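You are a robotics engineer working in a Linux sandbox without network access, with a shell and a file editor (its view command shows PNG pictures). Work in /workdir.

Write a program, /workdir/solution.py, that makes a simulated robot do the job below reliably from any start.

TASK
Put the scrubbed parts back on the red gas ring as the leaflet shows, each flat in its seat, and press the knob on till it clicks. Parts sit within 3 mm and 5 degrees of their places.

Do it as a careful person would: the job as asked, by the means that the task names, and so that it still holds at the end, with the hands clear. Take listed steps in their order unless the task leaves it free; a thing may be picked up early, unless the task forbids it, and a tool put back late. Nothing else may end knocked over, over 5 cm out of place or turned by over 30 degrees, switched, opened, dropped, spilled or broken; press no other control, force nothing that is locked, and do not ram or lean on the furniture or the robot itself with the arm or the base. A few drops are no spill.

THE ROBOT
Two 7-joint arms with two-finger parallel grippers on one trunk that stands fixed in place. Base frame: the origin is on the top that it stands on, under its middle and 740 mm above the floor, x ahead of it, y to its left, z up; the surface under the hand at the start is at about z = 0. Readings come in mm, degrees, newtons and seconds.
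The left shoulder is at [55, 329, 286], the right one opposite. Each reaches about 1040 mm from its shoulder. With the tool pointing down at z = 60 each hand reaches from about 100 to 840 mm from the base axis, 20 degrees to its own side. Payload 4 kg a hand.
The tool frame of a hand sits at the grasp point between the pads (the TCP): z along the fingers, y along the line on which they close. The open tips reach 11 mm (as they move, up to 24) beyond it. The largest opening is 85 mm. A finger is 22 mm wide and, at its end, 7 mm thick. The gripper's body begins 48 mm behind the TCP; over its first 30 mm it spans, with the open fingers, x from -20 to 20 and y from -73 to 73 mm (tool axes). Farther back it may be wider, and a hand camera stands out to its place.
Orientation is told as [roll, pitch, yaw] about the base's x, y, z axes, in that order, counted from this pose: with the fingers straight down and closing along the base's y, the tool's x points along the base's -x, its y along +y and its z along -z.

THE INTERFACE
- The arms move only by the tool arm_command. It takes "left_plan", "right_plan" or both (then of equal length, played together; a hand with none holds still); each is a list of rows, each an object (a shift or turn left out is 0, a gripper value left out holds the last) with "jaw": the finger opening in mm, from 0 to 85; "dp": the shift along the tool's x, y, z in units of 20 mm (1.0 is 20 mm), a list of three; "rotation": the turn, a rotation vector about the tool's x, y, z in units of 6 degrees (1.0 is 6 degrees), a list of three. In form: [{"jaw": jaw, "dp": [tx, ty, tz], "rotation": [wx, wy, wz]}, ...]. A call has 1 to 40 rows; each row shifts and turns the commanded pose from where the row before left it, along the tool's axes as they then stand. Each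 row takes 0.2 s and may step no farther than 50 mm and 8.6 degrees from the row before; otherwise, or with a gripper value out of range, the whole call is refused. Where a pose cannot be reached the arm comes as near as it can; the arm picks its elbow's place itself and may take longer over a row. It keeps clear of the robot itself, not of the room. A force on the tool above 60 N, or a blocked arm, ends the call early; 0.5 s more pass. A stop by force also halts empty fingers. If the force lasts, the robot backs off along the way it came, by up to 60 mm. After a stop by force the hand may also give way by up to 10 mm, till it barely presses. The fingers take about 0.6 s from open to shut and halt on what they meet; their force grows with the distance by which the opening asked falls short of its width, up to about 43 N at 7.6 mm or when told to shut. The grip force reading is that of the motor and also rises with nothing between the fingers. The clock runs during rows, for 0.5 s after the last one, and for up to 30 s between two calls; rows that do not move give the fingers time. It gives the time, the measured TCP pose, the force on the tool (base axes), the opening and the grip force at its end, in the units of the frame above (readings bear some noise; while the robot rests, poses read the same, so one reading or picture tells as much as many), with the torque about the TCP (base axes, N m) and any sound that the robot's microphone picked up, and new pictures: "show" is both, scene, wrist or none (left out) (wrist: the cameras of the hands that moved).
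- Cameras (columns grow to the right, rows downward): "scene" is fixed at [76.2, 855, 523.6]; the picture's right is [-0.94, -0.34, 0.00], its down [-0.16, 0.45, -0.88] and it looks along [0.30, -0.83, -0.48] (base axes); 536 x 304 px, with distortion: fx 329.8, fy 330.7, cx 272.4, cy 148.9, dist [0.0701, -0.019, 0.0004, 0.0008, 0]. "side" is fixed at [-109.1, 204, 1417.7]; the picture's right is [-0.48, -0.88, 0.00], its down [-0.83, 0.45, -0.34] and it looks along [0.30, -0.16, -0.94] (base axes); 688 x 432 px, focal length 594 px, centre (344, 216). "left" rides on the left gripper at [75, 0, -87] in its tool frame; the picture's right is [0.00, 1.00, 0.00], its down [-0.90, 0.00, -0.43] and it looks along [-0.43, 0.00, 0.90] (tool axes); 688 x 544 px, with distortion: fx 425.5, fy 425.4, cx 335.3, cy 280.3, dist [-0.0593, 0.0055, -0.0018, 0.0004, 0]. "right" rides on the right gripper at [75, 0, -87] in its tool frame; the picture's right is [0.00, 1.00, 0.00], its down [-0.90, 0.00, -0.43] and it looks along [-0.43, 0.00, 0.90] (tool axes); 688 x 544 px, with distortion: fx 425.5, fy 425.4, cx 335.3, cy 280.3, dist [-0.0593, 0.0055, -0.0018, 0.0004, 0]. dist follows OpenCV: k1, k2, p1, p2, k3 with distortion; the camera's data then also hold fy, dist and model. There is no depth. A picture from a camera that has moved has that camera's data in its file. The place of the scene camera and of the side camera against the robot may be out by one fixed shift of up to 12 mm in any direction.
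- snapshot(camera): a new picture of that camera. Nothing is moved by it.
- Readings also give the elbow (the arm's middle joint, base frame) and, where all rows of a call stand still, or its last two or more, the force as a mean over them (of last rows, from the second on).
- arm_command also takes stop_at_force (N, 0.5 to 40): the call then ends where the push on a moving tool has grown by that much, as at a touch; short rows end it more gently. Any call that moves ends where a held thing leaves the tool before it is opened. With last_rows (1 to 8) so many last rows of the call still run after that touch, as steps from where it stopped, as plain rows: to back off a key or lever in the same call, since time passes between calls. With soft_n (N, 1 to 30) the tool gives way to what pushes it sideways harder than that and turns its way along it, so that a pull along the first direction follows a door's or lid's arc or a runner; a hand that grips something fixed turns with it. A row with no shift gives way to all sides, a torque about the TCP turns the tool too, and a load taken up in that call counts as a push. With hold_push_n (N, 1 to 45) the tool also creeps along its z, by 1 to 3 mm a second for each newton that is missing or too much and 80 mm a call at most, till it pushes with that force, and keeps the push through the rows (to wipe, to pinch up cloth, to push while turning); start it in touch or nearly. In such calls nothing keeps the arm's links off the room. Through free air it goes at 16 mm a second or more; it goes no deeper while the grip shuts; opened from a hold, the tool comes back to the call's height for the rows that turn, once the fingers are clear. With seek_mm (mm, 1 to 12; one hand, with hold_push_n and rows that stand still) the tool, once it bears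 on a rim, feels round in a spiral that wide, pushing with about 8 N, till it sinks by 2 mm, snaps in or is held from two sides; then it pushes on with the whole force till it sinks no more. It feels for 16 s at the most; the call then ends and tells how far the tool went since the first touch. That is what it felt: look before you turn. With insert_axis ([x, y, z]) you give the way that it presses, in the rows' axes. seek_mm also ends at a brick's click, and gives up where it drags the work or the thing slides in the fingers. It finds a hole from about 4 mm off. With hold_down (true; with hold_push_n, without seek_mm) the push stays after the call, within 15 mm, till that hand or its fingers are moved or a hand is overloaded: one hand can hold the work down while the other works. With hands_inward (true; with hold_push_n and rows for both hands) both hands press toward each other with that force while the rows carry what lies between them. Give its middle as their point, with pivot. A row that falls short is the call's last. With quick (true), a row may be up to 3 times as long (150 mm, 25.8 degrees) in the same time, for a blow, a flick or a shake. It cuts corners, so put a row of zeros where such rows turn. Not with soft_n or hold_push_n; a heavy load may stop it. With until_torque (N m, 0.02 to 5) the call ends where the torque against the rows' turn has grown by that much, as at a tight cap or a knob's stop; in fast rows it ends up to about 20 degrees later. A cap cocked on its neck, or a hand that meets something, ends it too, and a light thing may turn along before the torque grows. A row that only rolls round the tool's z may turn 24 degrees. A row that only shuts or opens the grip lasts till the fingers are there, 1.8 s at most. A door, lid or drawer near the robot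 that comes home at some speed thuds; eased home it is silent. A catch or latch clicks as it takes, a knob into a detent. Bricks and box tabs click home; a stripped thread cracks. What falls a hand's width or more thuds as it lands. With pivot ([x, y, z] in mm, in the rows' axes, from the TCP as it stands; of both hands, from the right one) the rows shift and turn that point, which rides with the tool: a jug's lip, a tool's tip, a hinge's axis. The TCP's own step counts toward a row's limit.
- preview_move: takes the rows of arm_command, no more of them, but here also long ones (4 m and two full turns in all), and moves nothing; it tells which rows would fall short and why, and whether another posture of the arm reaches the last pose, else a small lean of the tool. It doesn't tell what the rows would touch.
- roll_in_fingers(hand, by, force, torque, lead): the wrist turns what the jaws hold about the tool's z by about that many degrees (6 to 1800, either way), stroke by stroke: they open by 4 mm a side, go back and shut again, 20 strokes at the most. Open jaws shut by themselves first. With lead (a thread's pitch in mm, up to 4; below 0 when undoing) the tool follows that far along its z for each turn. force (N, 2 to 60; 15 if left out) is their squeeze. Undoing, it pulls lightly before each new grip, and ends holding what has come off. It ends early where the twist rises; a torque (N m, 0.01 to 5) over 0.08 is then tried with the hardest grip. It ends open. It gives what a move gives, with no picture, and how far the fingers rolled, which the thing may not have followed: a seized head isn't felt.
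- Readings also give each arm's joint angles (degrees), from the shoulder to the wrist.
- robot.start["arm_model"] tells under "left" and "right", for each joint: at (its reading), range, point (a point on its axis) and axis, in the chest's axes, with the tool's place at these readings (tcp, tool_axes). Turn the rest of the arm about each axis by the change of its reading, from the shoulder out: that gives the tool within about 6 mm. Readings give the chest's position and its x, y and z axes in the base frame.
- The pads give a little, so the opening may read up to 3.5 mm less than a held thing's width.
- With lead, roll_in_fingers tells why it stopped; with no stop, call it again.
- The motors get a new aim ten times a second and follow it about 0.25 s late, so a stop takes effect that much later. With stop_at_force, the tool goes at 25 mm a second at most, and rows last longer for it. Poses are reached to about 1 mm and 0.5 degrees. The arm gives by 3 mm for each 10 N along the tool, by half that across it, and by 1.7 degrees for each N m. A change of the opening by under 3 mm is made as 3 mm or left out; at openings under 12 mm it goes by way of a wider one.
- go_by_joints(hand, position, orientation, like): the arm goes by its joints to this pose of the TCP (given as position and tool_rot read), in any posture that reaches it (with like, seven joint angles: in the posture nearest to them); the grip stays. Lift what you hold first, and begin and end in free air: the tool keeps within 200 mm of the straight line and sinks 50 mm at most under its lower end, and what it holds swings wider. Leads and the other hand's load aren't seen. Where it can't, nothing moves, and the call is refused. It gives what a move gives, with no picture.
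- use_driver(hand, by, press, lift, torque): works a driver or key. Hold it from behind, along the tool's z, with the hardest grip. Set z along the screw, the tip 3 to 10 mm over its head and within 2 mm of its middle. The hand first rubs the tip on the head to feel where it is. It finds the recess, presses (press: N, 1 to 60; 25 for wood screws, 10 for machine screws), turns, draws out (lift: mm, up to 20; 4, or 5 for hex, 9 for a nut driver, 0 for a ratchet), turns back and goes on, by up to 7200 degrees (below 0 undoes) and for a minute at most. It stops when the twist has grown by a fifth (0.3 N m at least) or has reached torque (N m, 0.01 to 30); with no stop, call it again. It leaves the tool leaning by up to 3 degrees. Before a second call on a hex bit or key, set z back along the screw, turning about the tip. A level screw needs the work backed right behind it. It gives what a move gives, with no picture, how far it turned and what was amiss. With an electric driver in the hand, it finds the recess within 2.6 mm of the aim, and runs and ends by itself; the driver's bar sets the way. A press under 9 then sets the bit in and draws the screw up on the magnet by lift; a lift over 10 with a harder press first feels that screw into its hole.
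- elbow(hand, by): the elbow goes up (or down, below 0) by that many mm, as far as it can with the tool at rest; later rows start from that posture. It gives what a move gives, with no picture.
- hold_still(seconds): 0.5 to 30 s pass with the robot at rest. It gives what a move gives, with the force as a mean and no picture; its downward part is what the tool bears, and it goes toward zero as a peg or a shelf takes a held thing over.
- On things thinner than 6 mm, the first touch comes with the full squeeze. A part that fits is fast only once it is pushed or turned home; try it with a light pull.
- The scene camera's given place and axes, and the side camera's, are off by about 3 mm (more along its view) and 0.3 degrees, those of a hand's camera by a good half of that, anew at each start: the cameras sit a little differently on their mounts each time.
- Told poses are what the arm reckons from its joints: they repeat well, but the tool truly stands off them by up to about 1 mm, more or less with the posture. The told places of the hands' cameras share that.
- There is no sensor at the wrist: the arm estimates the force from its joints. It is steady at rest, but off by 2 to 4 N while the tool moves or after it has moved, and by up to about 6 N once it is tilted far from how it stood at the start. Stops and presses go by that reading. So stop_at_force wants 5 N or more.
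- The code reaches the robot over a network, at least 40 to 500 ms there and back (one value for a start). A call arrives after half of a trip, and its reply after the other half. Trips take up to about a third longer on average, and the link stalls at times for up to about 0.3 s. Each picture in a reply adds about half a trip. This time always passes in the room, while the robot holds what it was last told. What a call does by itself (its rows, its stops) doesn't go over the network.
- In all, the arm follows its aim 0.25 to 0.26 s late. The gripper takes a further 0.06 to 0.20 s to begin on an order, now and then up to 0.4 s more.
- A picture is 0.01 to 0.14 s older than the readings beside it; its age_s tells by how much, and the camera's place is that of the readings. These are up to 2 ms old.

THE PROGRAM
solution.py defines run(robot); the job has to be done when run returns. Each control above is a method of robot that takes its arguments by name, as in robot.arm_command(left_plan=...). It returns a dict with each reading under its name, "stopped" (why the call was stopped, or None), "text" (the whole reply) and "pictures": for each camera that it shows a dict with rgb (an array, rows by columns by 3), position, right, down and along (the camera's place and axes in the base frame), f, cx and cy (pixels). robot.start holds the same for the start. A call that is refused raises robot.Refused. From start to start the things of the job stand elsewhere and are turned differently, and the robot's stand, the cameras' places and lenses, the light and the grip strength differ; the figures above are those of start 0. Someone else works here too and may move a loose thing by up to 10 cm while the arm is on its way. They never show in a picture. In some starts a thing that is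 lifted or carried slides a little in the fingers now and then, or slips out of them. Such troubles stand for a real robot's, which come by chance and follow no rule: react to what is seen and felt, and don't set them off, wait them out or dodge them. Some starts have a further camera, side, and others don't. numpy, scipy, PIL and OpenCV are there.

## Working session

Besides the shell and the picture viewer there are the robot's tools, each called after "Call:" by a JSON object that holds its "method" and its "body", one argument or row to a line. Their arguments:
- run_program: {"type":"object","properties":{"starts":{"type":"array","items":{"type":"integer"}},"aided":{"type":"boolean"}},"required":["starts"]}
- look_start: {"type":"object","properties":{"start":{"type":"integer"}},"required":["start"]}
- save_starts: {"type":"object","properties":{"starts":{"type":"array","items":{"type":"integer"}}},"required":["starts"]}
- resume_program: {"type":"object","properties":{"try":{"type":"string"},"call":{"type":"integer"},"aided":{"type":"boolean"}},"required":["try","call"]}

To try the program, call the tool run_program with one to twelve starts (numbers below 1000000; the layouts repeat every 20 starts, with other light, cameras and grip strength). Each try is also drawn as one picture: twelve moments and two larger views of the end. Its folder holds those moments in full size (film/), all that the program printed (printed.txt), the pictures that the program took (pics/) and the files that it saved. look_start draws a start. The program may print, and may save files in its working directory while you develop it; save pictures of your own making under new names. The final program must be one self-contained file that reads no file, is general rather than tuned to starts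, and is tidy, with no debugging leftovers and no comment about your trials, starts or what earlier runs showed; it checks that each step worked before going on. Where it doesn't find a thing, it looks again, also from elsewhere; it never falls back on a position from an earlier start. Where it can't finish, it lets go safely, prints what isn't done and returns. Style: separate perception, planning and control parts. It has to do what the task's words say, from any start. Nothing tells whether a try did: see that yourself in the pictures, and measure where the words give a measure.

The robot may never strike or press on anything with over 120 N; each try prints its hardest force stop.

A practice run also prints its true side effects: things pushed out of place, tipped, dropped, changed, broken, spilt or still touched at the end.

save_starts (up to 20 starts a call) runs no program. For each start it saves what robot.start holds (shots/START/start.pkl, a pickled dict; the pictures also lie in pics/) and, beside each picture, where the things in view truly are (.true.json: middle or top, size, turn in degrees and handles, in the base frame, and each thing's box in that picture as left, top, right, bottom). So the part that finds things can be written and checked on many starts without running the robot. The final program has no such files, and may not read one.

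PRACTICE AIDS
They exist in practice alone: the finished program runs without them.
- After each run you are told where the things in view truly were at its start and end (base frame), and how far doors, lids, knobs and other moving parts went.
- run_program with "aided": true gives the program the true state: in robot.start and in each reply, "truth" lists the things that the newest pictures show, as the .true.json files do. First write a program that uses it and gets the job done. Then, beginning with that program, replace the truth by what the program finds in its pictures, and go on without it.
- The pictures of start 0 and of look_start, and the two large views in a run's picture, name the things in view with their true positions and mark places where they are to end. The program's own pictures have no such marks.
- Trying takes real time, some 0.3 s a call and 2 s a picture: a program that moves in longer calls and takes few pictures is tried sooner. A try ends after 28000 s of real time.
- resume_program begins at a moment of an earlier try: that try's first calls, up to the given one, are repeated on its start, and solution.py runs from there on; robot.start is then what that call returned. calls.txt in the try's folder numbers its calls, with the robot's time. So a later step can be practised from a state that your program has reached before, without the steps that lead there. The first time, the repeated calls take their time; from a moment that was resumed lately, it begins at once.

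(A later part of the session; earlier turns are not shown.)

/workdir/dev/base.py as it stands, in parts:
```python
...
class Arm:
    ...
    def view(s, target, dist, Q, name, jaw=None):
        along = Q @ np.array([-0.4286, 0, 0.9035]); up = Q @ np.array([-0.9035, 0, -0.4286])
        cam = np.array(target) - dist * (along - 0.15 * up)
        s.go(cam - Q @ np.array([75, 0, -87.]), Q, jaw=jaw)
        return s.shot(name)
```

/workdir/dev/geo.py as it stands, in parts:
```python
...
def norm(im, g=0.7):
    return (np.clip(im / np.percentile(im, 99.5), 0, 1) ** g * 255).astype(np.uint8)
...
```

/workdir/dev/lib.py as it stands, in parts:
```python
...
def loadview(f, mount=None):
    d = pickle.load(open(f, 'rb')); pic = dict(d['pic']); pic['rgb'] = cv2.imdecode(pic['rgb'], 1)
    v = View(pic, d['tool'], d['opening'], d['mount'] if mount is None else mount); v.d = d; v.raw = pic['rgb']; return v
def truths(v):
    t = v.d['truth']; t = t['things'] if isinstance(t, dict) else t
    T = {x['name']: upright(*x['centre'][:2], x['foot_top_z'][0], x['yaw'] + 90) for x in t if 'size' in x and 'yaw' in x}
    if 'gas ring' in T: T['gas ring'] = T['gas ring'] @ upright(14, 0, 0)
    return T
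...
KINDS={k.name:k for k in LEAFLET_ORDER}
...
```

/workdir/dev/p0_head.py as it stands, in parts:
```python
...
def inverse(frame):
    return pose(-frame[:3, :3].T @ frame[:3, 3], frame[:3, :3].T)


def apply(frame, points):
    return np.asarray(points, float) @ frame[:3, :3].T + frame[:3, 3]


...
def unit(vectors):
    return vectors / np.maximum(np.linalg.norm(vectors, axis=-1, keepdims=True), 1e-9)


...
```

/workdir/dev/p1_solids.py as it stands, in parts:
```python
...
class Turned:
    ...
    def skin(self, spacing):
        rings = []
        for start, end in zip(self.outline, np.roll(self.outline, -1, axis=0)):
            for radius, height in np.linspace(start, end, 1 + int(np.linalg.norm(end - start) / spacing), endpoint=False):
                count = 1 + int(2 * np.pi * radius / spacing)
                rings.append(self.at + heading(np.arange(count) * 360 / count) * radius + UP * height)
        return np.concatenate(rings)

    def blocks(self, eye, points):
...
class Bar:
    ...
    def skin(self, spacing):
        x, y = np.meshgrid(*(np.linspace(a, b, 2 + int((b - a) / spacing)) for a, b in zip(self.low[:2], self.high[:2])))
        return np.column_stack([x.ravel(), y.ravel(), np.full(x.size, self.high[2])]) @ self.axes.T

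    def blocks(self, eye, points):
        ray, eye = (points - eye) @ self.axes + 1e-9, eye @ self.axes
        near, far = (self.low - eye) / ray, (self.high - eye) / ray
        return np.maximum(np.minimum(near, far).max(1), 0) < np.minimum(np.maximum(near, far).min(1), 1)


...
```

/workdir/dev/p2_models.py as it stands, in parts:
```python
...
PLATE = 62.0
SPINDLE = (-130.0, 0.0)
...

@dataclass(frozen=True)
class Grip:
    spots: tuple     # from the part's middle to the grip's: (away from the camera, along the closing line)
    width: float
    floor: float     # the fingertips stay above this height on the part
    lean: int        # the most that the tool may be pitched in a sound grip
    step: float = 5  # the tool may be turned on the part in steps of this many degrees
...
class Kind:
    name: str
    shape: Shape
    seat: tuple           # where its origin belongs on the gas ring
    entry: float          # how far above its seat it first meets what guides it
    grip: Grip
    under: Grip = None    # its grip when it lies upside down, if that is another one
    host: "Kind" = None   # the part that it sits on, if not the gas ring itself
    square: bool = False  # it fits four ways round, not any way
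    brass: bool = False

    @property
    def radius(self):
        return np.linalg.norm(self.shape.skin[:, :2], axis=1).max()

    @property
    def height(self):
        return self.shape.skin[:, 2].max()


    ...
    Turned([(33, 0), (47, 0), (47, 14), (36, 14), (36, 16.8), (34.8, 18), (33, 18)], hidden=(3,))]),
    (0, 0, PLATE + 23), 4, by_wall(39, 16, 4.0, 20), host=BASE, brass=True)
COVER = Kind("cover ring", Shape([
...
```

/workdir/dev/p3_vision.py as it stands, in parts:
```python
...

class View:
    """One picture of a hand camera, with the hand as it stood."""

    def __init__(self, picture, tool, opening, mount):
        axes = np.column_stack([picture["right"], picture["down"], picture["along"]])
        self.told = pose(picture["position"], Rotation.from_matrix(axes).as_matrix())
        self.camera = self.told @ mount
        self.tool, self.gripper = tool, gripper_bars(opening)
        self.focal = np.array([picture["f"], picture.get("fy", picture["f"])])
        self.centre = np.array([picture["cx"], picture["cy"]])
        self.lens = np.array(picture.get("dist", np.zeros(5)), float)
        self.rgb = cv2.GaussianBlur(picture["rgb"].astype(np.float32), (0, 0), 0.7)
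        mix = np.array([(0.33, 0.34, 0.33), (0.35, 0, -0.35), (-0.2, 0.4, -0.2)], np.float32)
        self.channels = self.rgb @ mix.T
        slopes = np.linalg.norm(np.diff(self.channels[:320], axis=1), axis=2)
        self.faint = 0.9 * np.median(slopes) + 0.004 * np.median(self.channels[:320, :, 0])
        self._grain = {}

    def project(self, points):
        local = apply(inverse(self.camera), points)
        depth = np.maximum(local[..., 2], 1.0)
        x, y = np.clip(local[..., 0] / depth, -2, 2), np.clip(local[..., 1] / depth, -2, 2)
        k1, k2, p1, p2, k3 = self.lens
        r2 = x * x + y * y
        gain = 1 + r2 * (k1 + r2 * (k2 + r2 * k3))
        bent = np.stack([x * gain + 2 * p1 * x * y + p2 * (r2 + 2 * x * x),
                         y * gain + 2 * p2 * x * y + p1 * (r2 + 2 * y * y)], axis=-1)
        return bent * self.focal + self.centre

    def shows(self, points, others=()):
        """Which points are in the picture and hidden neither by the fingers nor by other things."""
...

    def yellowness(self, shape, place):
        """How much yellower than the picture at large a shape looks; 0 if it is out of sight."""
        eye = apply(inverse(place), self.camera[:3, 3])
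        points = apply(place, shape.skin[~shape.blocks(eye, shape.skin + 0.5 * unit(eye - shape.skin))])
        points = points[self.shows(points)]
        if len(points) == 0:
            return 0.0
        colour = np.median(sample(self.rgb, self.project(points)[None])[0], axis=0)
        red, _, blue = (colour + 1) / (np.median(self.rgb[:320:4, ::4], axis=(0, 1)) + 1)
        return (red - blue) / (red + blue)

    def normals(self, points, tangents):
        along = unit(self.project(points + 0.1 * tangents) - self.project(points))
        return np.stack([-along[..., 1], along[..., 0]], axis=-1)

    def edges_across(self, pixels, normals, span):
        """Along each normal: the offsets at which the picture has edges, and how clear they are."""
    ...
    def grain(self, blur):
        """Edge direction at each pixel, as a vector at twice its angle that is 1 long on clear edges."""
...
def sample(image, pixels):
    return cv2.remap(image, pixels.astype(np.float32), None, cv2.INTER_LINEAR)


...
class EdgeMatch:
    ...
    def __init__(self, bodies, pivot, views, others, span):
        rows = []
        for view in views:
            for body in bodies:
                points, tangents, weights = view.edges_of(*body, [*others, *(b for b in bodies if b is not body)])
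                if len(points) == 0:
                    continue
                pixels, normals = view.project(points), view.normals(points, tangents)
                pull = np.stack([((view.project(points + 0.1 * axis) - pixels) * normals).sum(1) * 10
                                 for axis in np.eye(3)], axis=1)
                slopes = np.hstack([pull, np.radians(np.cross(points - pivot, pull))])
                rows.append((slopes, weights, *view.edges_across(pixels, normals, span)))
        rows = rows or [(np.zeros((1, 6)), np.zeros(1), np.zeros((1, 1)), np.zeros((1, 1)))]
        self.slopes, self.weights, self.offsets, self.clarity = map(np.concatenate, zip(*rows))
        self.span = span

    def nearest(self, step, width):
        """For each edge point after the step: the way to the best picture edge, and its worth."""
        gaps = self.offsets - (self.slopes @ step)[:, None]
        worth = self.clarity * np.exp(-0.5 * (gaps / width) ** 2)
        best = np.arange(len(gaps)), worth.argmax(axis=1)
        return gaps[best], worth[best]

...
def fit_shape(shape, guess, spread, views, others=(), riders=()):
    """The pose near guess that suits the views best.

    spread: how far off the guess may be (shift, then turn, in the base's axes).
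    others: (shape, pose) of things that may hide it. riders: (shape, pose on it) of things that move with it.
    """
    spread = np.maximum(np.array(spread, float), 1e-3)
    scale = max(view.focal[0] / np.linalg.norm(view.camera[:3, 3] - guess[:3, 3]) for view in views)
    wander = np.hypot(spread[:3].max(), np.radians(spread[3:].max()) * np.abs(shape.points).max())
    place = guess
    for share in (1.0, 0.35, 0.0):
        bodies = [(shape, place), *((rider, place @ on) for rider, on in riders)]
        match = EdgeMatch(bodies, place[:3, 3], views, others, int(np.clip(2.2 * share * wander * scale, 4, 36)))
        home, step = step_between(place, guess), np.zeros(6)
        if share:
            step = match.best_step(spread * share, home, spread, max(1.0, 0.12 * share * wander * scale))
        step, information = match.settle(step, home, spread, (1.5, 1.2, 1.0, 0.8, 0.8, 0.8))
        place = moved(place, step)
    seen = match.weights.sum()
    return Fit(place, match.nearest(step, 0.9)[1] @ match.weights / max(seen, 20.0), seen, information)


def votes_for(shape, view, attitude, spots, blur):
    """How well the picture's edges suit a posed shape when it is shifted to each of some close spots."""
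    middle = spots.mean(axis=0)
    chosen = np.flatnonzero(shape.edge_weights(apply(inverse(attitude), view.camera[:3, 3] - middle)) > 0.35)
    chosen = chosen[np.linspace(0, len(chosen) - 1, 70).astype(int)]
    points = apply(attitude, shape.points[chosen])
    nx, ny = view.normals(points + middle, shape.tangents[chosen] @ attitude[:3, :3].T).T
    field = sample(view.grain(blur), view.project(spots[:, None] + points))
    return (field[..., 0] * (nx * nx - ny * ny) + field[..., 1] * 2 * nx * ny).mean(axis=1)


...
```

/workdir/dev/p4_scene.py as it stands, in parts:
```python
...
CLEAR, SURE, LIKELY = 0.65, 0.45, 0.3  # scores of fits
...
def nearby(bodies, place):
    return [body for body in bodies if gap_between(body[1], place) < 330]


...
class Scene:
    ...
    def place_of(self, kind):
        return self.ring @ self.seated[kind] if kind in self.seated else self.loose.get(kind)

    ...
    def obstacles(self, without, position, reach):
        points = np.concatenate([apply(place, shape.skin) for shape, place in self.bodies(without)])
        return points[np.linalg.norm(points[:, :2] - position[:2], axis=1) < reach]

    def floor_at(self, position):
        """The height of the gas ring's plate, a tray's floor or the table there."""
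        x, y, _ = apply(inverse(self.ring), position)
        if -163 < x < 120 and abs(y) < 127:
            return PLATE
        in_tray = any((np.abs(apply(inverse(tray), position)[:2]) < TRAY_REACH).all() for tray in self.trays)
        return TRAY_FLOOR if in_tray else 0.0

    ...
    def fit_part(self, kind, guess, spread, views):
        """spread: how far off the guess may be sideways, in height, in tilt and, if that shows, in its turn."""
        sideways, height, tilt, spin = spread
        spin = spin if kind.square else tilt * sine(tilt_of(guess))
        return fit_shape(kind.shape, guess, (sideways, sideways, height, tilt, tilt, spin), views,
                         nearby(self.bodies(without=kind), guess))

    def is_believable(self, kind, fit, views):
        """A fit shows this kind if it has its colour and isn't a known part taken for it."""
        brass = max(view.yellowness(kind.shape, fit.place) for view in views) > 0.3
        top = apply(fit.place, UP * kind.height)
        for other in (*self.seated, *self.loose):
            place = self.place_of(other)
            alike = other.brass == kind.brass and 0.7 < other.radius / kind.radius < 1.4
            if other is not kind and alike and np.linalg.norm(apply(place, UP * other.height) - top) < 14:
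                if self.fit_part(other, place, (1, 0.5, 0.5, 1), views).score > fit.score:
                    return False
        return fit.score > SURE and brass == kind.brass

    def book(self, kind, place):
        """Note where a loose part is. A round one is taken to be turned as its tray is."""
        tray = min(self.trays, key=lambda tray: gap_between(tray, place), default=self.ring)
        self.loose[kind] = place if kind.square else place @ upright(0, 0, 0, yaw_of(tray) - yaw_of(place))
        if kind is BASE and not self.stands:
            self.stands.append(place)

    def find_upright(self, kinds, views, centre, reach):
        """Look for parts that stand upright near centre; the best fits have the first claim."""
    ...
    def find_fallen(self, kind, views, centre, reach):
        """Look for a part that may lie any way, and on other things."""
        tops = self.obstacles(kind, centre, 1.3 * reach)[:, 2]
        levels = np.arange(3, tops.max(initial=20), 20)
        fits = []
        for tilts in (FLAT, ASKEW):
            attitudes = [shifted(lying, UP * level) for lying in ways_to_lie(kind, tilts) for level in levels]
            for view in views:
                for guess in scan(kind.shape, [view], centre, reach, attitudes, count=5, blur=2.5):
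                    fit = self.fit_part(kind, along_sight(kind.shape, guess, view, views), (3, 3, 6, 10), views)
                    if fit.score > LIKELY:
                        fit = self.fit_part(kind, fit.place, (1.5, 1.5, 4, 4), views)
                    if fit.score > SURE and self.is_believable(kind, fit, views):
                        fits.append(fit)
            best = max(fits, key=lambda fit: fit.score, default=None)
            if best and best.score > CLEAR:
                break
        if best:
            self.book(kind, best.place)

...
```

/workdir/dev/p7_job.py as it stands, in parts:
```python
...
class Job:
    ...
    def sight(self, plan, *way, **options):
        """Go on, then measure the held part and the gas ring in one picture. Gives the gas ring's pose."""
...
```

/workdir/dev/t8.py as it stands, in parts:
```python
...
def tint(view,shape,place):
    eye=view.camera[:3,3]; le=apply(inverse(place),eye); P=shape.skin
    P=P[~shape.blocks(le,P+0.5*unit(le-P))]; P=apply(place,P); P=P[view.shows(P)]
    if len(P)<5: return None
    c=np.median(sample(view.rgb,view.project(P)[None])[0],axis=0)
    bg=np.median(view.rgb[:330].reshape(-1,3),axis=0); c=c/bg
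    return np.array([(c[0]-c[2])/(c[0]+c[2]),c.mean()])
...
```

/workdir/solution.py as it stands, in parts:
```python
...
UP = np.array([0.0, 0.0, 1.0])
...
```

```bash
        """Look for a part where it was last seen, then all over the table; note what else has been moved."""
        scene = self.scene
        last = scene.last_seen.get(kind, scene.ring[:3, 3])[:2]
        for x, y in [last, *sorted(SITES, key=lambda site: np.linalg.norm(site - last))]:
            centre = np.array([x, y, scene.floor_at((x, y, 0))])
            views = self.views_of(self.hands[int(y > scene.ring[1, 3])], centre, ((0, 340, 10, 90), *SLANTED))
            close = [other for other, place in scene.loose.items() if np.linalg.norm(place[:2, 3] - (x, y)) < 140]
            scene.find_upright([other for other in close if not scene.see_part(other, views)], views, centre, 180)
            scene.find_fallen(kind, views, centre, 130)
            if kind in scene.loose:
                return
        raise Stuck(f"the {kind.name} wasn't found")

    def inspect(self):
        views = self.views_of(self.busy, apply(self.scene.ring, (-25, 0, PLATE + 30)), ((0, 330, 10, 90), *SLANTED))
        if self.scene.see_ring(views).score < LIKELY:
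            self.find_ring()
        else:
            self.scene.check_seats(views)
            self.checked = True

    def confirm(self, kind, view):
        """See that the part is still where it was, else look for it close by."""
        last = self.scene.loose[kind]
        if not self.scene.see_part(kind, [view]):
            self.scene.forget(kind, last)
            if tilt_of(last) < 2:
                self.scene.find_upright([kind], [view], last[:3, 3], 120)
        if kind not in self.scene.loose or gap_between(self.scene.loose[kind], last) > 4:
            raise Setback(f"the {kind.name} isn't where it was")

    def measure_hold(self, plan, view):
        """Note how the part now lies in the fingers."""
        if not self.has_hold(plan):
            raise Setback(f"the {plan.kind.name} has slipped")
        for doubt in (1, 3):
            fit = self.scene.see_held(plan.kind, view, plan.part, doubt)
            if fit.score > SURE:
                plan.hold = inverse(plan.hand.tool) @ fit.place
                return
        raise Setback(f"the {plan.kind.name} isn't seen in the fingers")

    def sight(self, plan, *way, **options):
        """Go on, then measure the held part and the gas ring in one picture. Gives the gas ring's pose."""
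        view = plan.hand.look(*way, **options)
        self.measure_hold(plan, view)
        ring = self.scene.see_ring([view], [(plan.kind.shape, plan.part)])
        if ring.score < LIKELY:
            raise Setback("the gas ring isn't where it was")
        return ring.place

    # Handling

    def install(self, kind):
        scene = self.scene
        if tilt_of(scene.loose[kind]) > OVERTURNED:
            plan = self.turn_over(kind)
        else:
            plan = plan_pick(kind, scene, self.hands, self.failures, to_seat=True)
            if plan is None:
                return self.put_aside(kind)
            self.pick(plan)
        plan.hand.heard = ""
        self.lower(plan, self.sight(plan, *self.way_over(plan, kind.entry + 25), stride=25))
        if kind is KNOB:
            self.press(plan)
        guess = plan.part
        scene.check_seat(kind, guess, [self.release(plan)])
        if kind not in scene.seated:
            raise Setback(f"the {kind.name} doesn't sit right")
        self.checked = kind is not KNOB

    def any_grip(self, kind):
        plan = plan_pick(kind, self.scene, self.hands, self.failures, to_seat=False)
        if plan is None:
            raise Stuck(f"the {kind.name} can't be gripped")
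        return plan

    def put_aside(self, kind):
        self.pick(self.any_grip(kind))
        self.set_down()

    def has_hold(self, plan):
        return -3 < plan.hand.opening - plan.grip.width < 2.5

    def close_on(self, plan, tool):
        """Feel the last way in to a grip and shut the fingers; back out if that fails."""
        hand = plan.hand
        out = backed(tool, (tool[:3, 3] - hand.tool[:3, 3]) @ tool[:3, 2] - 4)
        hand.feel(out, tool)
        if hand.is_at(tool, 3):
            hand.set_jaw(0)
            if self.has_hold(plan):
                return
            hand.set_jaw(plan.opening)
        hand.move(backed(out, 20), stride=10)
        self.failures.append((hand, tool))
        raise Setback(f"the fingers got no hold of the {plan.kind.name}")

    def pick(self, plan):
        kind, hand, scene = plan.kind, plan.hand, self.scene
        self.call_on(hand)
        self.handled, scene.loose[kind] = kind, scene.place_of(kind)
        scene.seated.pop(kind, None)
        tool = scene.loose[kind] @ plan.take
        top = scene.obstacles(None, tool[:3, 3], 130)[:, 2].max(initial=80)
        self.confirm(kind, hand.look(*hand.way_to(backed(tool, (tool[2, 3] - top - 50) / tool[2, 2])), jaw=plan.opening))
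        self.confirm(kind, hand.look(backed(scene.loose[kind] @ plan.take, (plan.depth + 12) / abs(plan.take[2, 2])), stride=25))
        self.close_on(plan, scene.loose[kind] @ plan.take)
        scene.forget(kind, plan.part)
        self.holding, self.checked = plan, False

    def way_over(self, plan, gap):
        """The way to hold a part this far over its goal, passing just clear of all between."""
        hand, hover = plan.hand, plan.tool_over(self.scene.ring, UP * gap)
        stops = np.linspace(plan.part[:3, 3], (hover @ plan.hold)[:3, 3], 6)
        top = max(self.scene.obstacles(plan.kind, stop, plan.kind.radius + 60)[:, 2].max(initial=0) for stop in stops)
        hang = max(tool[2, 3] - apply(tool @ plan.hold, plan.kind.shape.skin)[:, 2].min() for tool in (hand.tool, hover))
        return hand.way_to(hover, max(top + 15 + hang, hover[2, 3]))

    def lower(self, plan, ring):
        """Ease a part into its seat; lift it and try again while it lands on a rim or off the middle."""
        kind, hand = plan.kind, plan.hand
        aim = self.scene.play_of(kind.host) / 2
        for _ in range(5):
            ring = self.sight(plan, *(plan.tool_over(ring, aim + UP * (kind.entry + gap)) for gap in (9, 3)), stride=10)
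            hand.feel(*(plan.tool_over(ring, aim + UP * height) for height in (kind.entry + 1.5, -1.5)), stride=2)
            if not self.has_hold(plan):
                return
            ring = self.sight(plan)
            if (misfit(kind, inverse(ring) @ plan.part) < (1.7, kind.entry - 4 if kind is KNOB else 2.3, 2.5)).all():
                return
        raise Setback(f"the {kind.name} won't go into its seat")

    def press(self, plan):
        hand = plan.hand
        for force in (30, 40):
            hand.move(shifted(hand.tool, -UP * 24), stride=2, stop_at_force=force)
            self.scene.clicked = "snap" in hand.heard or "click" in hand.heard
            if self.scene.clicked:
                return
        raise Setback("the knob didn't click")

    def release(self, plan):
        """Let go and rise. Gives a view of where the part was left."""
        hand = plan.hand
        self.scene.forget(plan.kind, plan.part)
        hand.set_jaw(plan.grip.width + 4)
        self.holding = None
        clear = shifted(hand.tool, UP * (plan.depth + 8))
        hand.go(clear, stride=5)
        return hand.look(shifted(clear, UP * 30), jaw=85)

    def set_down(self):
        """Stand the held part in a free place, if it is still in the fingers."""
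        plan, scene = self.holding, self.scene
        if plan.hand.opening < 2:
            scene.forget(plan.kind, plan.part)
            self.holding = None
            return
        plan.goal, _ = best_goal(plan, scene, free_places(plan.kind, scene))
        if plan.goal is not None:
            plan.hand.go(*self.way_over(plan, 50), stride=25)
        plan.hand.feel(shifted(plan.hand.tool, -UP * plan.part[2, 3]))
        scene.loose[plan.kind], view = plan.part, self.release(plan)
        scene.loose[plan.kind] = pose(scene.last_seen[plan.kind], plan.part[:3, :3])
        if not scene.see_part(plan.kind, [view]):
            del scene.loose[plan.kind]

    def turn_over(self, kind):
        """Take an overturned part by its underside and hand it to the other hand, which takes it by its top."""
        first = self.any_grip(kind)
        giver, taker = first.hand, self.hands[first.hand is self.hands[0]]
        self.pick(first)
        self.measure_hold(first, giver.look(*giver.way_to(giver.post(250, 45), 240), stride=25))
        offer, take, second = plan_handover(first, taker)
        giver.go(offer, stride=20)
        taker.go(taker.post(300), backed(take, 110), backed(take, second.depth + 15), stride=20, jaw=second.opening)
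        try:
            self.close_on(second, take)
        except Setback:
            taker.go(backed(take, 110), taker.post(500))
            giver.go(giver.post(250, 45), stride=20)
            raise
        giver.set_jaw(first.opening)
        self.holding, self.busy = second, taker
        giver.go(backed(offer, first.depth + 15), stride=5)
        giver.go(backed(offer, 110), giver.post(500))
        taker.go(taker.post(200), stride=20)
        second.goal, _ = best_goal(second, self.scene, seats_for(kind, 0))
        return second


def run(robot):
    job = Job(robot)
    try:
        job.do()
    except (Stuck, robot.Refused) as reason:
        print(f"Stopped: {reason}")
    finally:
        job.finish()
E
cat > t16.py <<'E'
from lib import *
def scene_of(v):
    st=v.d['state']; sc=Scene(); sc.ring=st['ring']; sc.trays=st['trays']; sc.stands=st.get('stands',[])
    sc.loose={KINDS[n]:p for n,p in st['loose'].items()}; sc.seated={KINDS[n]:p for n,p in st['seated'].items()}
    return sc
if __name__=='__main__':
    vs=[loadview(f'../runs/008_start4/v{n:03d}.pkl') for n in (49,50)]
    sc=scene_of(vs[0]); t=time.time()
    f0=Scene.fit_part
    def loud(s,k,g,sp,v):
        f=f0(s,k,g,sp,v); print('  ',k.name,round(f.score,2),round(f.seen),desc(g),'->',desc(f.place)); return f
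    Scene.fit_part=loud
    sc.find_fallen(COVER,vs,np.array([378,24,62.]),130); print(time.time()-t,desc(sc.loose[COVER]))
    t=time.time(); p=plan_pick(COVER,sc,HANDS,[],True); print(time.time()-t,p.hand.name,desc(sc.loose[COVER]@p.take),tool_yaw(sc.loose[COVER]@p.take),p.opening)
E
python3 t16.py
```

```text
   cover ring 0.69 170 [374.32  21.68  90.03] yaw 0.00 tilt 180.00 -> [376.5   22.77  93.42] yaw 161.76 tilt 173.81
   cover ring 0.7 180 [376.5   22.77  93.42] yaw 161.76 tilt 173.81 -> [376.55  22.75  93.87] yaw 150.09 tilt 173.82
   cover ring 0.0 0 [388.78  26.61  31.9 ] yaw 0.00 tilt 0.00 -> [388.78  26.61  31.9 ] yaw 0.00 tilt 0.00
   cover ring 0.28 430 [390.66  42.34 100.68] yaw 0.00 tilt 0.00 -> [390.44  41.74  98.79] yaw 0.01 tilt 3.76
   cover ring 0.22 131 [292.29 -80.11  36.16] yaw 0.00 tilt 0.00 -> [292.81 -85.63  39.95] yaw 0.01 tilt 3.20
   cover ring 0.27 424 [367.77  40.6  122.91] yaw 0.00 tilt 180.00 -> [366.66  36.58 129.68] yaw 22.47 tilt 170.87
   cover ring 0.63 175 [376.  22.  83.] yaw 0.00 tilt 0.00 -> [374.97  22.27  82.06] yaw 0.06 tilt 11.15
   cover ring 0.6 192 [374.97  22.27  82.06] yaw 0.06 tilt 11.15 -> [374.92  22.17  81.76] yaw 0.04 tilt 11.81
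   burner base 0.43 447 [376.96  24.13  66.  ] yaw -1.20 tilt 0.00 -> [375.17  24.02  65.73] yaw -1.20 tilt 0.20
   cover ring 0.0 0 [367.31   3.47 -11.77] yaw 0.00 tilt 0.00 -> [367.31   3.47 -11.77] yaw 0.00 tilt 0.00
   cover ring 0.27 428 [396.45  49.4   86.91] yaw 0.00 tilt 0.00 -> [390.44  44.85  95.05] yaw 0.07 tilt 10.04
   cover ring 0.3 117 [ 434. -106.    3.] yaw 0.00 tilt 0.00 -> [ 436.7  -108.61    5.1 ] yaw -0.01 tilt 0.84
   cover ring 0.27 402 [378.15  48.56  94.99] yaw 0.00 tilt 0.00 -> [375.51  46.98  95.11] yaw 0.03 tilt 2.26
   cover ring 0.23 167 [262.54 -35.67  76.22] yaw 0.00 tilt 90.00 -> [260.68 -35.23  75.47] yaw -1.33 tilt 94.38
   cover ring 0.55 212 [415.36 119.12 117.09] yaw 0.00 tilt 70.00 -> [415.42 121.47 117.92] yaw -0.02 tilt 67.13
   cover ring 0.55 212 [415.42 121.47 117.92] yaw -0.02 tilt 67.13 -> [415.26 121.47 117.92] yaw -0.01 tilt 67.14
   cover ring 0.7 145 [453.08 166.49  22.39] yaw 0.00 tilt 70.00 -> [452.13 166.55  21.09] yaw -0.77 tilt 67.83
   cover ring 0.71 145 [452.13 166.55  21.09] yaw -0.77 tilt 67.83 -> [451.98 166.66  20.82] yaw -0.77 tilt 67.83
   cover ring 0.69 136 [468.47 166.32  22.83] yaw 0.00 tilt 70.00 -> [473.35 165.71  21.85] yaw -0.80 tilt 67.77
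   cover ring 0.69 133 [473.35 165.71  21.85] yaw -0.80 tilt 67.77 -> [474.01 165.77  21.72] yaw -0.80 tilt 67.78
   cover ring 0.61 225 [419.23 -90.03  83.87] yaw 0.00 tilt 52.00 -> [422.31 -94.54  84.3 ] yaw 0.43 tilt 56.75
   cover ring 0.62 224 [422.31 -94.54  84.3 ] yaw 0.43 tilt 56.75 -> [422.8  -94.78  83.9 ] yaw 0.43 tilt 56.73
   cover ring 0.46 230 [ 346.76 -108.39   58.95] yaw 0.00 tilt 52.00 -> [ 349.03 -114.82   55.38] yaw 0.63 tilt 55.36
   cover ring 0.56 293 [ 349.03 -114.82   55.38] yaw 0.63 tilt 55.36 -> [ 348.53 -115.52   54.11] yaw 0.51 tilt 55.48
   cover ring 0.44 304 [354.97 -98.08  76.42] yaw 0.00 tilt 52.00 -> [353.   -99.35  77.07] yaw 0.46 tilt 55.18
   cover ring 0.45 303 [353.   -99.35  77.07] yaw 0.46 tilt 55.18 -> [353.19 -99.46  76.9 ] yaw 0.47 tilt 55.21
   cover ring 0.47 214 [ 368.86 -110.09   56.27] yaw 0.00 tilt 52.00 -> [ 370.52 -117.51   50.69] yaw 0.55 tilt 54.96
   cover ring 0.59 300 [ 370.52 -117.51   50.69] yaw 0.55 tilt 54.96 -> [ 371.95 -118.57   48.52] yaw 0.48 tilt 55.48
   cover ring 0.45 256 [324.35 -97.87  76.74] yaw 0.00 tilt 52.00 -> [ 321.35 -101.84   76.17] yaw 0.74 tilt 57.90
   cover ring 0.45 256 [ 321.35 -101.84   76.17] yaw 0.74 tilt 57.90 -> [ 321.86 -102.44   75.24] yaw 0.74 tilt 57.94
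   cover ring 0.61 255 [ 327.17 -121.84   36.55] yaw 0.00 tilt 52.00 -> [ 328.94 -127.81   37.14] yaw 0.53 tilt 55.42
   cover ring 0.61 255 [ 328.94 -127.81   37.14] yaw 0.53 tilt 55.42 -> [ 328.98 -128.08   36.73] yaw 0.52 tilt 55.42
15.241667985916138 [451.98 166.66  20.82] yaw -0.05 tilt 67.83Traceback (most recent call last):
  File "/workdir/dev/t16.py", line 14, in <module>
    t=time.time(); p=plan_pick(COVER,sc,HANDS,[],True); print(time.time()-t,p.hand.name,desc(sc.loose[COVER]@p.take),tool_yaw(sc.loose[COVER]@p.take),p.opening)
                                                                            ^^^^^^
AttributeError: 'NoneType' object has no attribute 'hand'
```

```bash
cd /workdir/dev; cat > t15.py <<'E'
from t16 import *
import collections
from multiprocessing import Pool
def one(run):
  res=collections.defaultdict(list)
  for f in sorted(glob.glob(f'../runs/008_start{run}/v*.pkl'))[7:]:
    v=loadview(f); st=v.d['state']
    bodies={n:p for n,p in st['loose'].items()}; bodies.update({n:st['ring']@p for n,p in st['seated'].items()})
    T=truths(v)
    if v.d['opening']<80 and 'first' in res and 0: continue
    fing=np.median(v.rgb[490:540:2,60:620:4],axis=(0,1)); fing=np.percentile(v.channels[470:540:2,60:620:4,0],30)
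    res['fing'].append((fing,np.median(v.channels[:320,:,0]),np.percentile(v.channels[:320,:,0],90)))
    res['background'].append((np.median(v.channels[:320,:,0])/fing,0,0))
    held=[(KINDS[m].shape,T[m]) for m in T if m in KINDS and m not in bodies]
    for n,place in bodies.items():
        if n not in T or np.linalg.norm(T[n][:3,3]-place[:3,3])>4: continue
        sh=KINDS[n].shape; eye=apply(inverse(place),v.camera[:3,3])
        pts=apply(place,sh.skin[~sh.blocks(eye,sh.skin+.5*unit(eye-sh.skin))]); N=len(pts)
        pts=pts[v.shows(pts,held+[(KINDS[m].shape,p) for m,p in bodies.items() if m!=n])]
        if len(pts)<.5*N: continue
        c=np.median(sample(v.rgb,v.project(pts)[None])[0],axis=0); ref=np.median(v.rgb[:320:4,::4],axis=(0,1))
        r,g,b=(c+1)/(ref+1); res[n].append((c.mean()/fing,(r-b)/(r+b),c.mean()))
  return run,dict(res)
print(os.cpu_count())
out=Pool(7).map(one,(0,2,3,5,6,7,8)); res=collections.defaultdict(list)
for run,r in out:
    print(run,np.percentile(r['fing'],[0,50,100],axis=0).T.round().tolist())
    for k in r: res[k]+=r[k]
for n,a in res.items():
    a=np.array(a); print(n,len(a),'vs finger',np.percentile(a[:,0],[0,5,50,95,100]),'yellow',np.percentile(a[:,1],[0,5,50,95,100]),'abs',np.percentile(a[:,2],[0,5,50,95,100]))
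v=loadview('../runs/008_start4/v049.pkl'); print([t for t in v.d['truth'] if t['name']=='cover ring'] if isinstance(v.d['truth'],list) else [t for t in v.d['truth']['things'] if t['name']=='cover ring'])
E
python3 t15.py
```

```text
2
0 [[3.0, 18.0, 101.0], [11.0, 90.0, 144.0], [52.0, 154.0, 253.0]]
2 [[12.0, 24.0, 53.0], [43.0, 111.0, 159.0], [127.0, 194.0, 236.0]]
3 [[17.0, 25.0, 45.0], [41.0, 120.0, 160.0], [132.0, 184.0, 254.0]]
5 [[9.0, 17.0, 82.0], [33.0, 90.0, 150.0], [99.0, 169.0, 226.0]]
6 [[15.0, 21.0, 41.0], [35.0, 102.0, 150.0], [107.0, 182.0, 255.0]]
7 [[13.0, 21.0, 47.0], [33.0, 97.0, 149.0], [117.0, 177.0, 238.0]]
8 [[13.0, 20.0, 33.0], [41.0, 106.0, 162.0], [134.0, 192.0, 252.0]]
fing 464 vs finger [  3.43   9.98  21.46  38.98 100.59] yellow [ 10.99  42.59 101.09 148.   161.79] abs [ 52.06 107.24 180.45 252.73 254.61]
background 464 vs finger [ 0.95  2.15  4.91  8.1  13.03] yellow [0. 0. 0. 0. 0.] abs [0. 0. 0. 0. 0.]
control knob 74 vs finger [0.34 1.21 2.12 3.62 4.2 ] yellow [-0.03 -0.02  0.01  0.04  0.07] abs [23.23 25.5  44.68 81.15 96.11]
pot trivet 47 vs finger [1.03 1.48 6.38 8.5  9.77] yellow [-0.04 -0.02 -0.    0.02  0.02] abs [ 38.93  65.08 127.41 173.03 183.19]
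drip dish 112 vs finger [1.04 1.54 3.18 4.82 5.37] yellow [-0.05 -0.03  0.03  0.12  0.13] abs [ 21.41  40.57  65.8   80.51 105.71]
burner cap 104 vs finger [0.28 0.49 1.32 2.76 3.14] yellow [-0.08 -0.04  0.02  0.09  0.23] abs [ 4.04 11.32 30.37 60.54 77.61]
small crown 38 vs finger [0.53 0.94 2.28 3.8  4.15] yellow [0.48 0.5  0.59 0.73 0.78] abs [21.49 24.47 53.35 77.47 82.69]
burner base 52 vs finger [1.54 1.61 3.5  7.18 8.38] yellow [-0.02 -0.02  0.04  0.1   0.11] abs [ 17.84  46.72  80.73 135.24 186.27]
cover ring 141 vs finger [0.27 0.51 1.32 3.16 5.03] yellow [-0.03 -0.    0.04  0.12  0.16] abs [ 4.07 12.36 26.22 66.97 79.79]
large crown 21 vs finger [1.15 1.17 3.45 5.22 6.26] yellow [0.42 0.42 0.51 0.66 0.7 ] abs [ 14.59  27.42  67.36  85.05 119.15]
pan support 46 vs finger [0.43 0.62 1.32 2.41 2.79] yellow [-0.12 -0.06  0.01  0.03  0.07] abs [12.16 14.8  30.99 45.27 51.43]
[{'name': 'cover ring', 'centre': [400.0, 53.0, 97.0], 'size': [98.0, 98.0, 10.0], 'yaw': -90.0, 'tilt': 37, 'foot_top_z': [52.0, 141.0]}]
```

```bash
cd /workdir/dev; python3 - <<'E'
def sub(f,a,b):
    s=open(f).read(); assert s.count(a)==1,(f,a,s.count(a)); open(f,'w').write(s.replace(a,b))
f='p3_vision.py'
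s=open(f).read()
a=s.index('    def yellowness('); b=s.index('    def normals(')
s=s[:a]+'''    def tint(self, shape, place, others):
        """How yellow and how bright a shape looks, against the picture at large; None if it is out of sight."""
        eye = apply(inverse(place), self.camera[:3, 3])
        points = apply(place, shape.skin[~shape.blocks(eye, shape.skin + 0.5 * unit(eye - shape.skin))])
        points = points[self.shows(points, others)]
        if len(points) < 10:
            return None
        colour = np.median(sample(self.rgb, self.project(points)[None])[0], axis=0)
        red, _, blue = (colour + 1) / (np.median(self.rgb[:320:4, ::4], axis=(0, 1)) + 1)
        return (red - blue) / (red + blue), colour.mean() / np.percentile(self.channels[::4, ::4, 0], 90)

'''+s[b:]
open(f,'w').write(s)
sub(f,'''@dataclass
class Fit:
    place: np.ndarray
    score: float          # share of the visible edges that the pictures bear out
    seen: float           # weight of the visible edges
''','''def sector_of(normals):
    return (np.arctan2(normals[:, 1], normals[:, 0]) / np.pi * SECTORS // 1).astype(int) % SECTORS


@dataclass
class Fit:
    place: np.ndarray
    score: float          # share of the visible edges that the pictures bear out
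    proof: float          # the same, but each picture and each direction of edge counts alike
''')
sub(f,'class View:','SECTORS = 6  # classes of the directions of edges\n\n\nclass View:')
sub(f,'''        for view in views:
            for body in bodies:''','''        for number, view in enumerate(views):
            for body in bodies:''')
sub(f,'''                rows.append((slopes, weights, *view.edges_across(pixels, normals, span)))
        rows = rows or [(np.zeros((1, 6)), np.zeros(1), np.zeros((1, 1)), np.zeros((1, 1)))]
        self.slopes, self.weights, self.offsets, self.clarity = map(np.concatenate, zip(*rows))''','''                rows.append((slopes, weights, number * SECTORS + sector_of(normals), *view.edges_across(pixels, normals, span)))
        rows = rows or [(np.zeros((1, 6)), np.zeros(1), np.zeros(1, int), np.zeros((1, 1)), np.zeros((1, 1)))]
        self.slopes, self.weights, self.groups, self.offsets, self.clarity = map(np.concatenate, zip(*rows))''')
sub(f,'''    seen = match.weights.sum()
    return Fit(place, match.nearest(step, 0.9)[1] @ match.weights / max(seen, 20.0), seen, information)''','''    borne, seen = (np.bincount(match.groups, weights, len(views) * SECTORS)
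                   for weights in (match.nearest(step, 0.9)[1] * match.weights, match.weights))
    return Fit(place, borne.sum() / max(seen.sum(), 20.0), np.mean((borne + 0.4) / (seen + 2)), information)''')
sub(f,'''    nx, ny = view.normals(points + middle, shape.tangents[chosen] @ attitude[:3, :3].T).T
    field = sample(view.grain(blur), view.project(spots[:, None] + points))
    return (field[..., 0] * (nx * nx - ny * ny) + field[..., 1] * 2 * nx * ny).mean(axis=1)''','''    normals = view.normals(points + middle, shape.tangents[chosen] @ attitude[:3, :3].T)
    (nx, ny), sectors = normals.T, sector_of(normals)
    weights = 1 / (np.bincount(sectors)[sectors] + 4.0)
    field = sample(view.grain(blur), view.project((spots[:, None] + points).astype(np.float32)))
    return (field[..., 0] * (nx * nx - ny * ny) + field[..., 1] * 2 * nx * ny) @ weights / weights.sum()''')
sub(f,'''        local = apply(inverse(self.camera), points)
        depth = np.maximum(local[..., 2], 1.0)
        x, y = np.clip(local[..., 0] / depth, -2, 2), np.clip(local[..., 1] / depth, -2, 2)
        k1, k2, p1, p2, k3 = self.lens
        r2 = x * x + y * y
        gain = 1 + r2 * (k1 + r2 * (k2 + r2 * k3))
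        bent = np.stack([x * gain + 2 * p1 * x * y + p2 * (r2 + 2 * x * x),
                         y * gain + 2 * p2 * x * y + p1 * (r2 + 2 * y * y)], axis=-1)
        return bent * self.focal + self.centre
''','''        return self.pixels_of(*apply(inverse(self.camera), points).T)

    def pixels_of(self, right, down, depth):
        """Where points given in the camera's axes appear."""
        x, y = (np.clip(offset / np.maximum(depth, 1), -2, 2) for offset in (right, down))
        (k1, k2, p1, p2, k3), (fx, fy), (cx, cy) = self.lens, self.focal, self.centre
        r2 = x * x + y * y
        gain = 1 + r2 * (k1 + r2 * (k2 + r2 * k3)) + 2 * (p1 * y + p2 * x)
        return np.stack([(x * gain + p2 * r2) * fx + cx, (y * gain + p1 * r2) * fy + cy], axis=-1)
''')
sub(f,'''        self.focal = np.array([picture["f"], picture.get("fy", picture["f"])])
        self.centre = np.array([picture["cx"], picture["cy"]])
        self.lens = np.array(picture.get("dist", np.zeros(5)), float)''','''        self.focal = float(picture["f"]), float(picture.get("fy", picture["f"]))
        self.centre = float(picture["cx"]), float(picture["cy"])
        self.lens = [float(term) for term in picture.get("dist", np.zeros(5))]''')
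sub(f,'''    field = sample(view.grain(blur), view.project((spots[:, None] + points).astype(np.float32)))''','''    origins, arms = apply(inverse(view.camera), spots).T, (points @ view.camera[:3, :3]).T
    field = sample(view.grain(blur), view.pixels_of(*(np.float32(origins[:, :, None]) + np.float32(arms[:, None]))))''')

f='p2_models.py'
s=open(f).read()
s=s.replace('    brass: bool = False\n','').replace('    shape: Shape\n    seat','    shape: Shape\n    colour: str\n    seat').replace(', brass=True','')
import re
cols=iter(['steel','steel','brass','black','brass','black','black','steel','black'])
s=re.sub(r'\n    (\((?:0, 0|\*SPINDLE), PLATE)',lambda m:'\n    "%s", %s'%(next(cols),m.group(1)),s)
open(f,'w').write(s)

f='p4_scene.py'
s=open(f).read()
a=s.index('    def is_believable('); b=s.index('    def book(')
s=s[:a]+'''    def is_believable(self, kind, fit, views):
        """A fit shows this kind if it has its colour, rests on something and isn't a known part taken for it."""
        tints = [tint for view in views if (tint := view.tint(kind.shape, fit.place, nearby(self.bodies(kind), fit.place)))]
        yellow, bright = np.median(tints or [(0, 1)], axis=0)
        if (yellow > 0.3) != (kind.colour == "brass") or (kind.colour == "black" and bright > 0.55):
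            return False
        skin, top = apply(fit.place, kind.shape.skin), apply(fit.place, UP * kind.height)
        lowest = skin[skin[:, 2].argmin()]
        height = lowest[2] - self.floor_at(lowest)
        if height < -6 or (height > 6 and cKDTree(skin).query(self.obstacles(kind, top, 400))[0].min(initial=99) > 7):
            return False
        for other in (*self.seated, *self.loose):
            place = self.place_of(other)
            alike = (other.colour == "brass") == (kind.colour == "brass") and 0.7 < other.radius / kind.radius < 1.4
            if other is not kind and alike and np.linalg.norm(apply(place, UP * other.height) - top) < 14:
                if self.fit_part(other, place, (1, 0.5, 0.5, 1), views).score > fit.score:
                    return False
        return True

'''+s[b:]
s=s.replace('''                    if fit.score > LIKELY:
                        fit = self.fit_part(kind, fit.place, (1.5, 1.5, 4, 4), views)
                    if fit.score > SURE and self.is_believable(kind, fit, views):
                        fits.append(fit)
            best = max(fits, key=lambda fit: fit.score, default=None)
            if best and best.score > CLEAR:''','''                    if fit.proof > LIKELY:
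                        fit = self.fit_part(kind, fit.place, (1.5, 1.5, 4, 4), views)
                    if fit.proof > SURE and self.is_believable(kind, fit, views):
                        fits.append(fit)
            best = max(fits, key=lambda fit: fit.proof, default=None)
            if best and best.proof > CLEAR:''')
open(f,'w').write(s)
E
sed -i 's/round(f.seen)/round(f.proof,2)/' t16.py; python3 t16.py
```

```text
   cover ring 0.69 0.64 [374.32  21.68  90.03] yaw 0.00 tilt 180.00 -> [376.5   22.77  93.42] yaw 161.76 tilt 173.81
   cover ring 0.7 0.65 [376.5   22.77  93.42] yaw 161.76 tilt 173.81 -> [376.55  22.75  93.87] yaw 150.09 tilt 173.82
   cover ring 0.0 0.2 [388.78  26.61  31.9 ] yaw 0.00 tilt 0.00 -> [388.78  26.61  31.9 ] yaw 0.00 tilt 0.00
   cover ring 0.28 0.28 [390.66  42.34 100.68] yaw 0.00 tilt 0.00 -> [390.44  41.74  98.79] yaw 0.01 tilt 3.76
   cover ring 0.22 0.19 [292.29 -80.11  36.16] yaw 0.00 tilt 0.00 -> [292.81 -85.63  39.95] yaw 0.01 tilt 3.20
   cover ring 0.27 0.26 [367.77  40.6  122.91] yaw 0.00 tilt 180.00 -> [366.66  36.58 129.68] yaw 22.47 tilt 170.87
   cover ring 0.63 0.58 [376.  22.  83.] yaw 0.00 tilt 0.00 -> [374.97  22.27  82.06] yaw 0.06 tilt 11.15
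   cover ring 0.6 0.56 [374.97  22.27  82.06] yaw 0.06 tilt 11.15 -> [374.92  22.17  81.76] yaw 0.04 tilt 11.81
   cover ring 0.0 0.2 [367.31   3.47 -11.77] yaw 0.00 tilt 0.00 -> [367.31   3.47 -11.77] yaw 0.00 tilt 0.00
   cover ring 0.27 0.27 [396.45  49.4   86.91] yaw 0.00 tilt 0.00 -> [390.44  44.85  95.05] yaw 0.07 tilt 10.04
   cover ring 0.3 0.25 [ 434. -106.    3.] yaw 0.00 tilt 0.00 -> [ 436.7  -108.61    5.1 ] yaw -0.01 tilt 0.84
   cover ring 0.27 0.27 [378.15  48.56  94.99] yaw 0.00 tilt 0.00 -> [375.51  46.98  95.11] yaw 0.03 tilt 2.26
   cover ring 0.22 0.23 [276.77 -49.93  68.25] yaw 0.00 tilt 90.00 -> [277.1  -45.45  67.26] yaw 2.83 tilt 85.45
   cover ring 0.22 0.18 [263.88 -34.17  77.39] yaw 0.00 tilt 90.00 -> [261.61 -34.91  76.25] yaw -1.09 tilt 93.22
   cover ring 0.59 0.57 [371.73  26.27  94.47] yaw 0.00 tilt 155.00 -> [373.26  24.64  90.91] yaw 4.84 tilt 161.42
   cover ring 0.59 0.57 [373.26  24.64  90.91] yaw 4.84 tilt 161.42 -> [373.33  24.35  90.5 ] yaw 6.55 tilt 162.16
   cover ring 0.72 0.3 [383.76 145.33  81.46] yaw 0.00 tilt 70.00 -> [385.73 141.72  85.86] yaw -0.80 tilt 67.87
   cover ring 0.25 0.24 [279.27 -34.95 103.94] yaw 0.00 tilt 90.00 -> [273.59 -36.3  104.77] yaw 1.97 tilt 97.74
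   cover ring 0.33 0.34 [307.16  59.96  66.17] yaw 0.00 tilt 70.00 -> [303.41  60.04  67.12] yaw -3.54 tilt 75.30
   cover ring 0.32 0.35 [303.41  60.04  67.12] yaw -3.54 tilt 75.30 -> [303.54  59.4   68.29] yaw -3.50 tilt 75.04
   cover ring 0.43 0.25 [501.31  15.05  94.3 ] yaw 0.00 tilt 70.00 -> [504.68  14.03  95.98] yaw 0.03 tilt 61.80
   cover ring 0.62 0.58 [376.17  22.96  89.62] yaw 0.00 tilt 25.00 -> [374.8   21.94  81.15] yaw 0.01 tilt 14.68
   cover ring 0.62 0.57 [374.8   21.94  81.15] yaw 0.01 tilt 14.68 -> [374.79  21.93  80.98] yaw 0.13 tilt 13.36
   cover ring 0.53 0.28 [488.72  67.02 115.93] yaw 0.00 tilt 70.00 -> [492.79  65.46 117.83] yaw 0.07 tilt 62.18
   cover ring 0.24 0.22 [308.58  -2.13  40.63] yaw 0.00 tilt 70.00 -> [304.55  -3.65  43.08] yaw 3.35 tilt 73.76Traceback (most recent call last):
  File "/workdir/dev/t16.py", line 13, in <module>
    sc.find_fallen(COVER,vs,np.array([378,24,62.]),130); print(time.time()-t,desc(sc.loose[COVER]))
                                                                                  ~~~~~~~~^^^^^^^
KeyError: Kind(name='cover ring', shape=<lib.Shape object at 0x7f82d9edd8c0>, colour='black', seat=(0, 0, 99.0), entry=4, grip=Grip(spots=((0, -39.5), (0, 39.5)), width=18.5, floor=0.7, lean=0, step=5), under=None, host=Kind(name='large crown', shape=<lib.Shape object at 0x7f82d9ec28d0>, colour='brass', seat=(0, 0, 85.0), entry=4, grip=Grip(spots=((0, -39), (0, 39)), width=16, floor=4.0, lean=20, step=5), under=None, host=Kind(name='burner base', shape=<lib.Shape object at 0x7f82d9421810>, colour='steel', seat=(0, 0, 66.0), entry=14, grip=Grip(spots=((0, 0),), width=30, floor=24.5, lean=30, step=5), under=Grip(spots=((0, 0),), width=26, floor=24.0, lean=30, step=5), host=None, square=False), square=False), square=False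)
```

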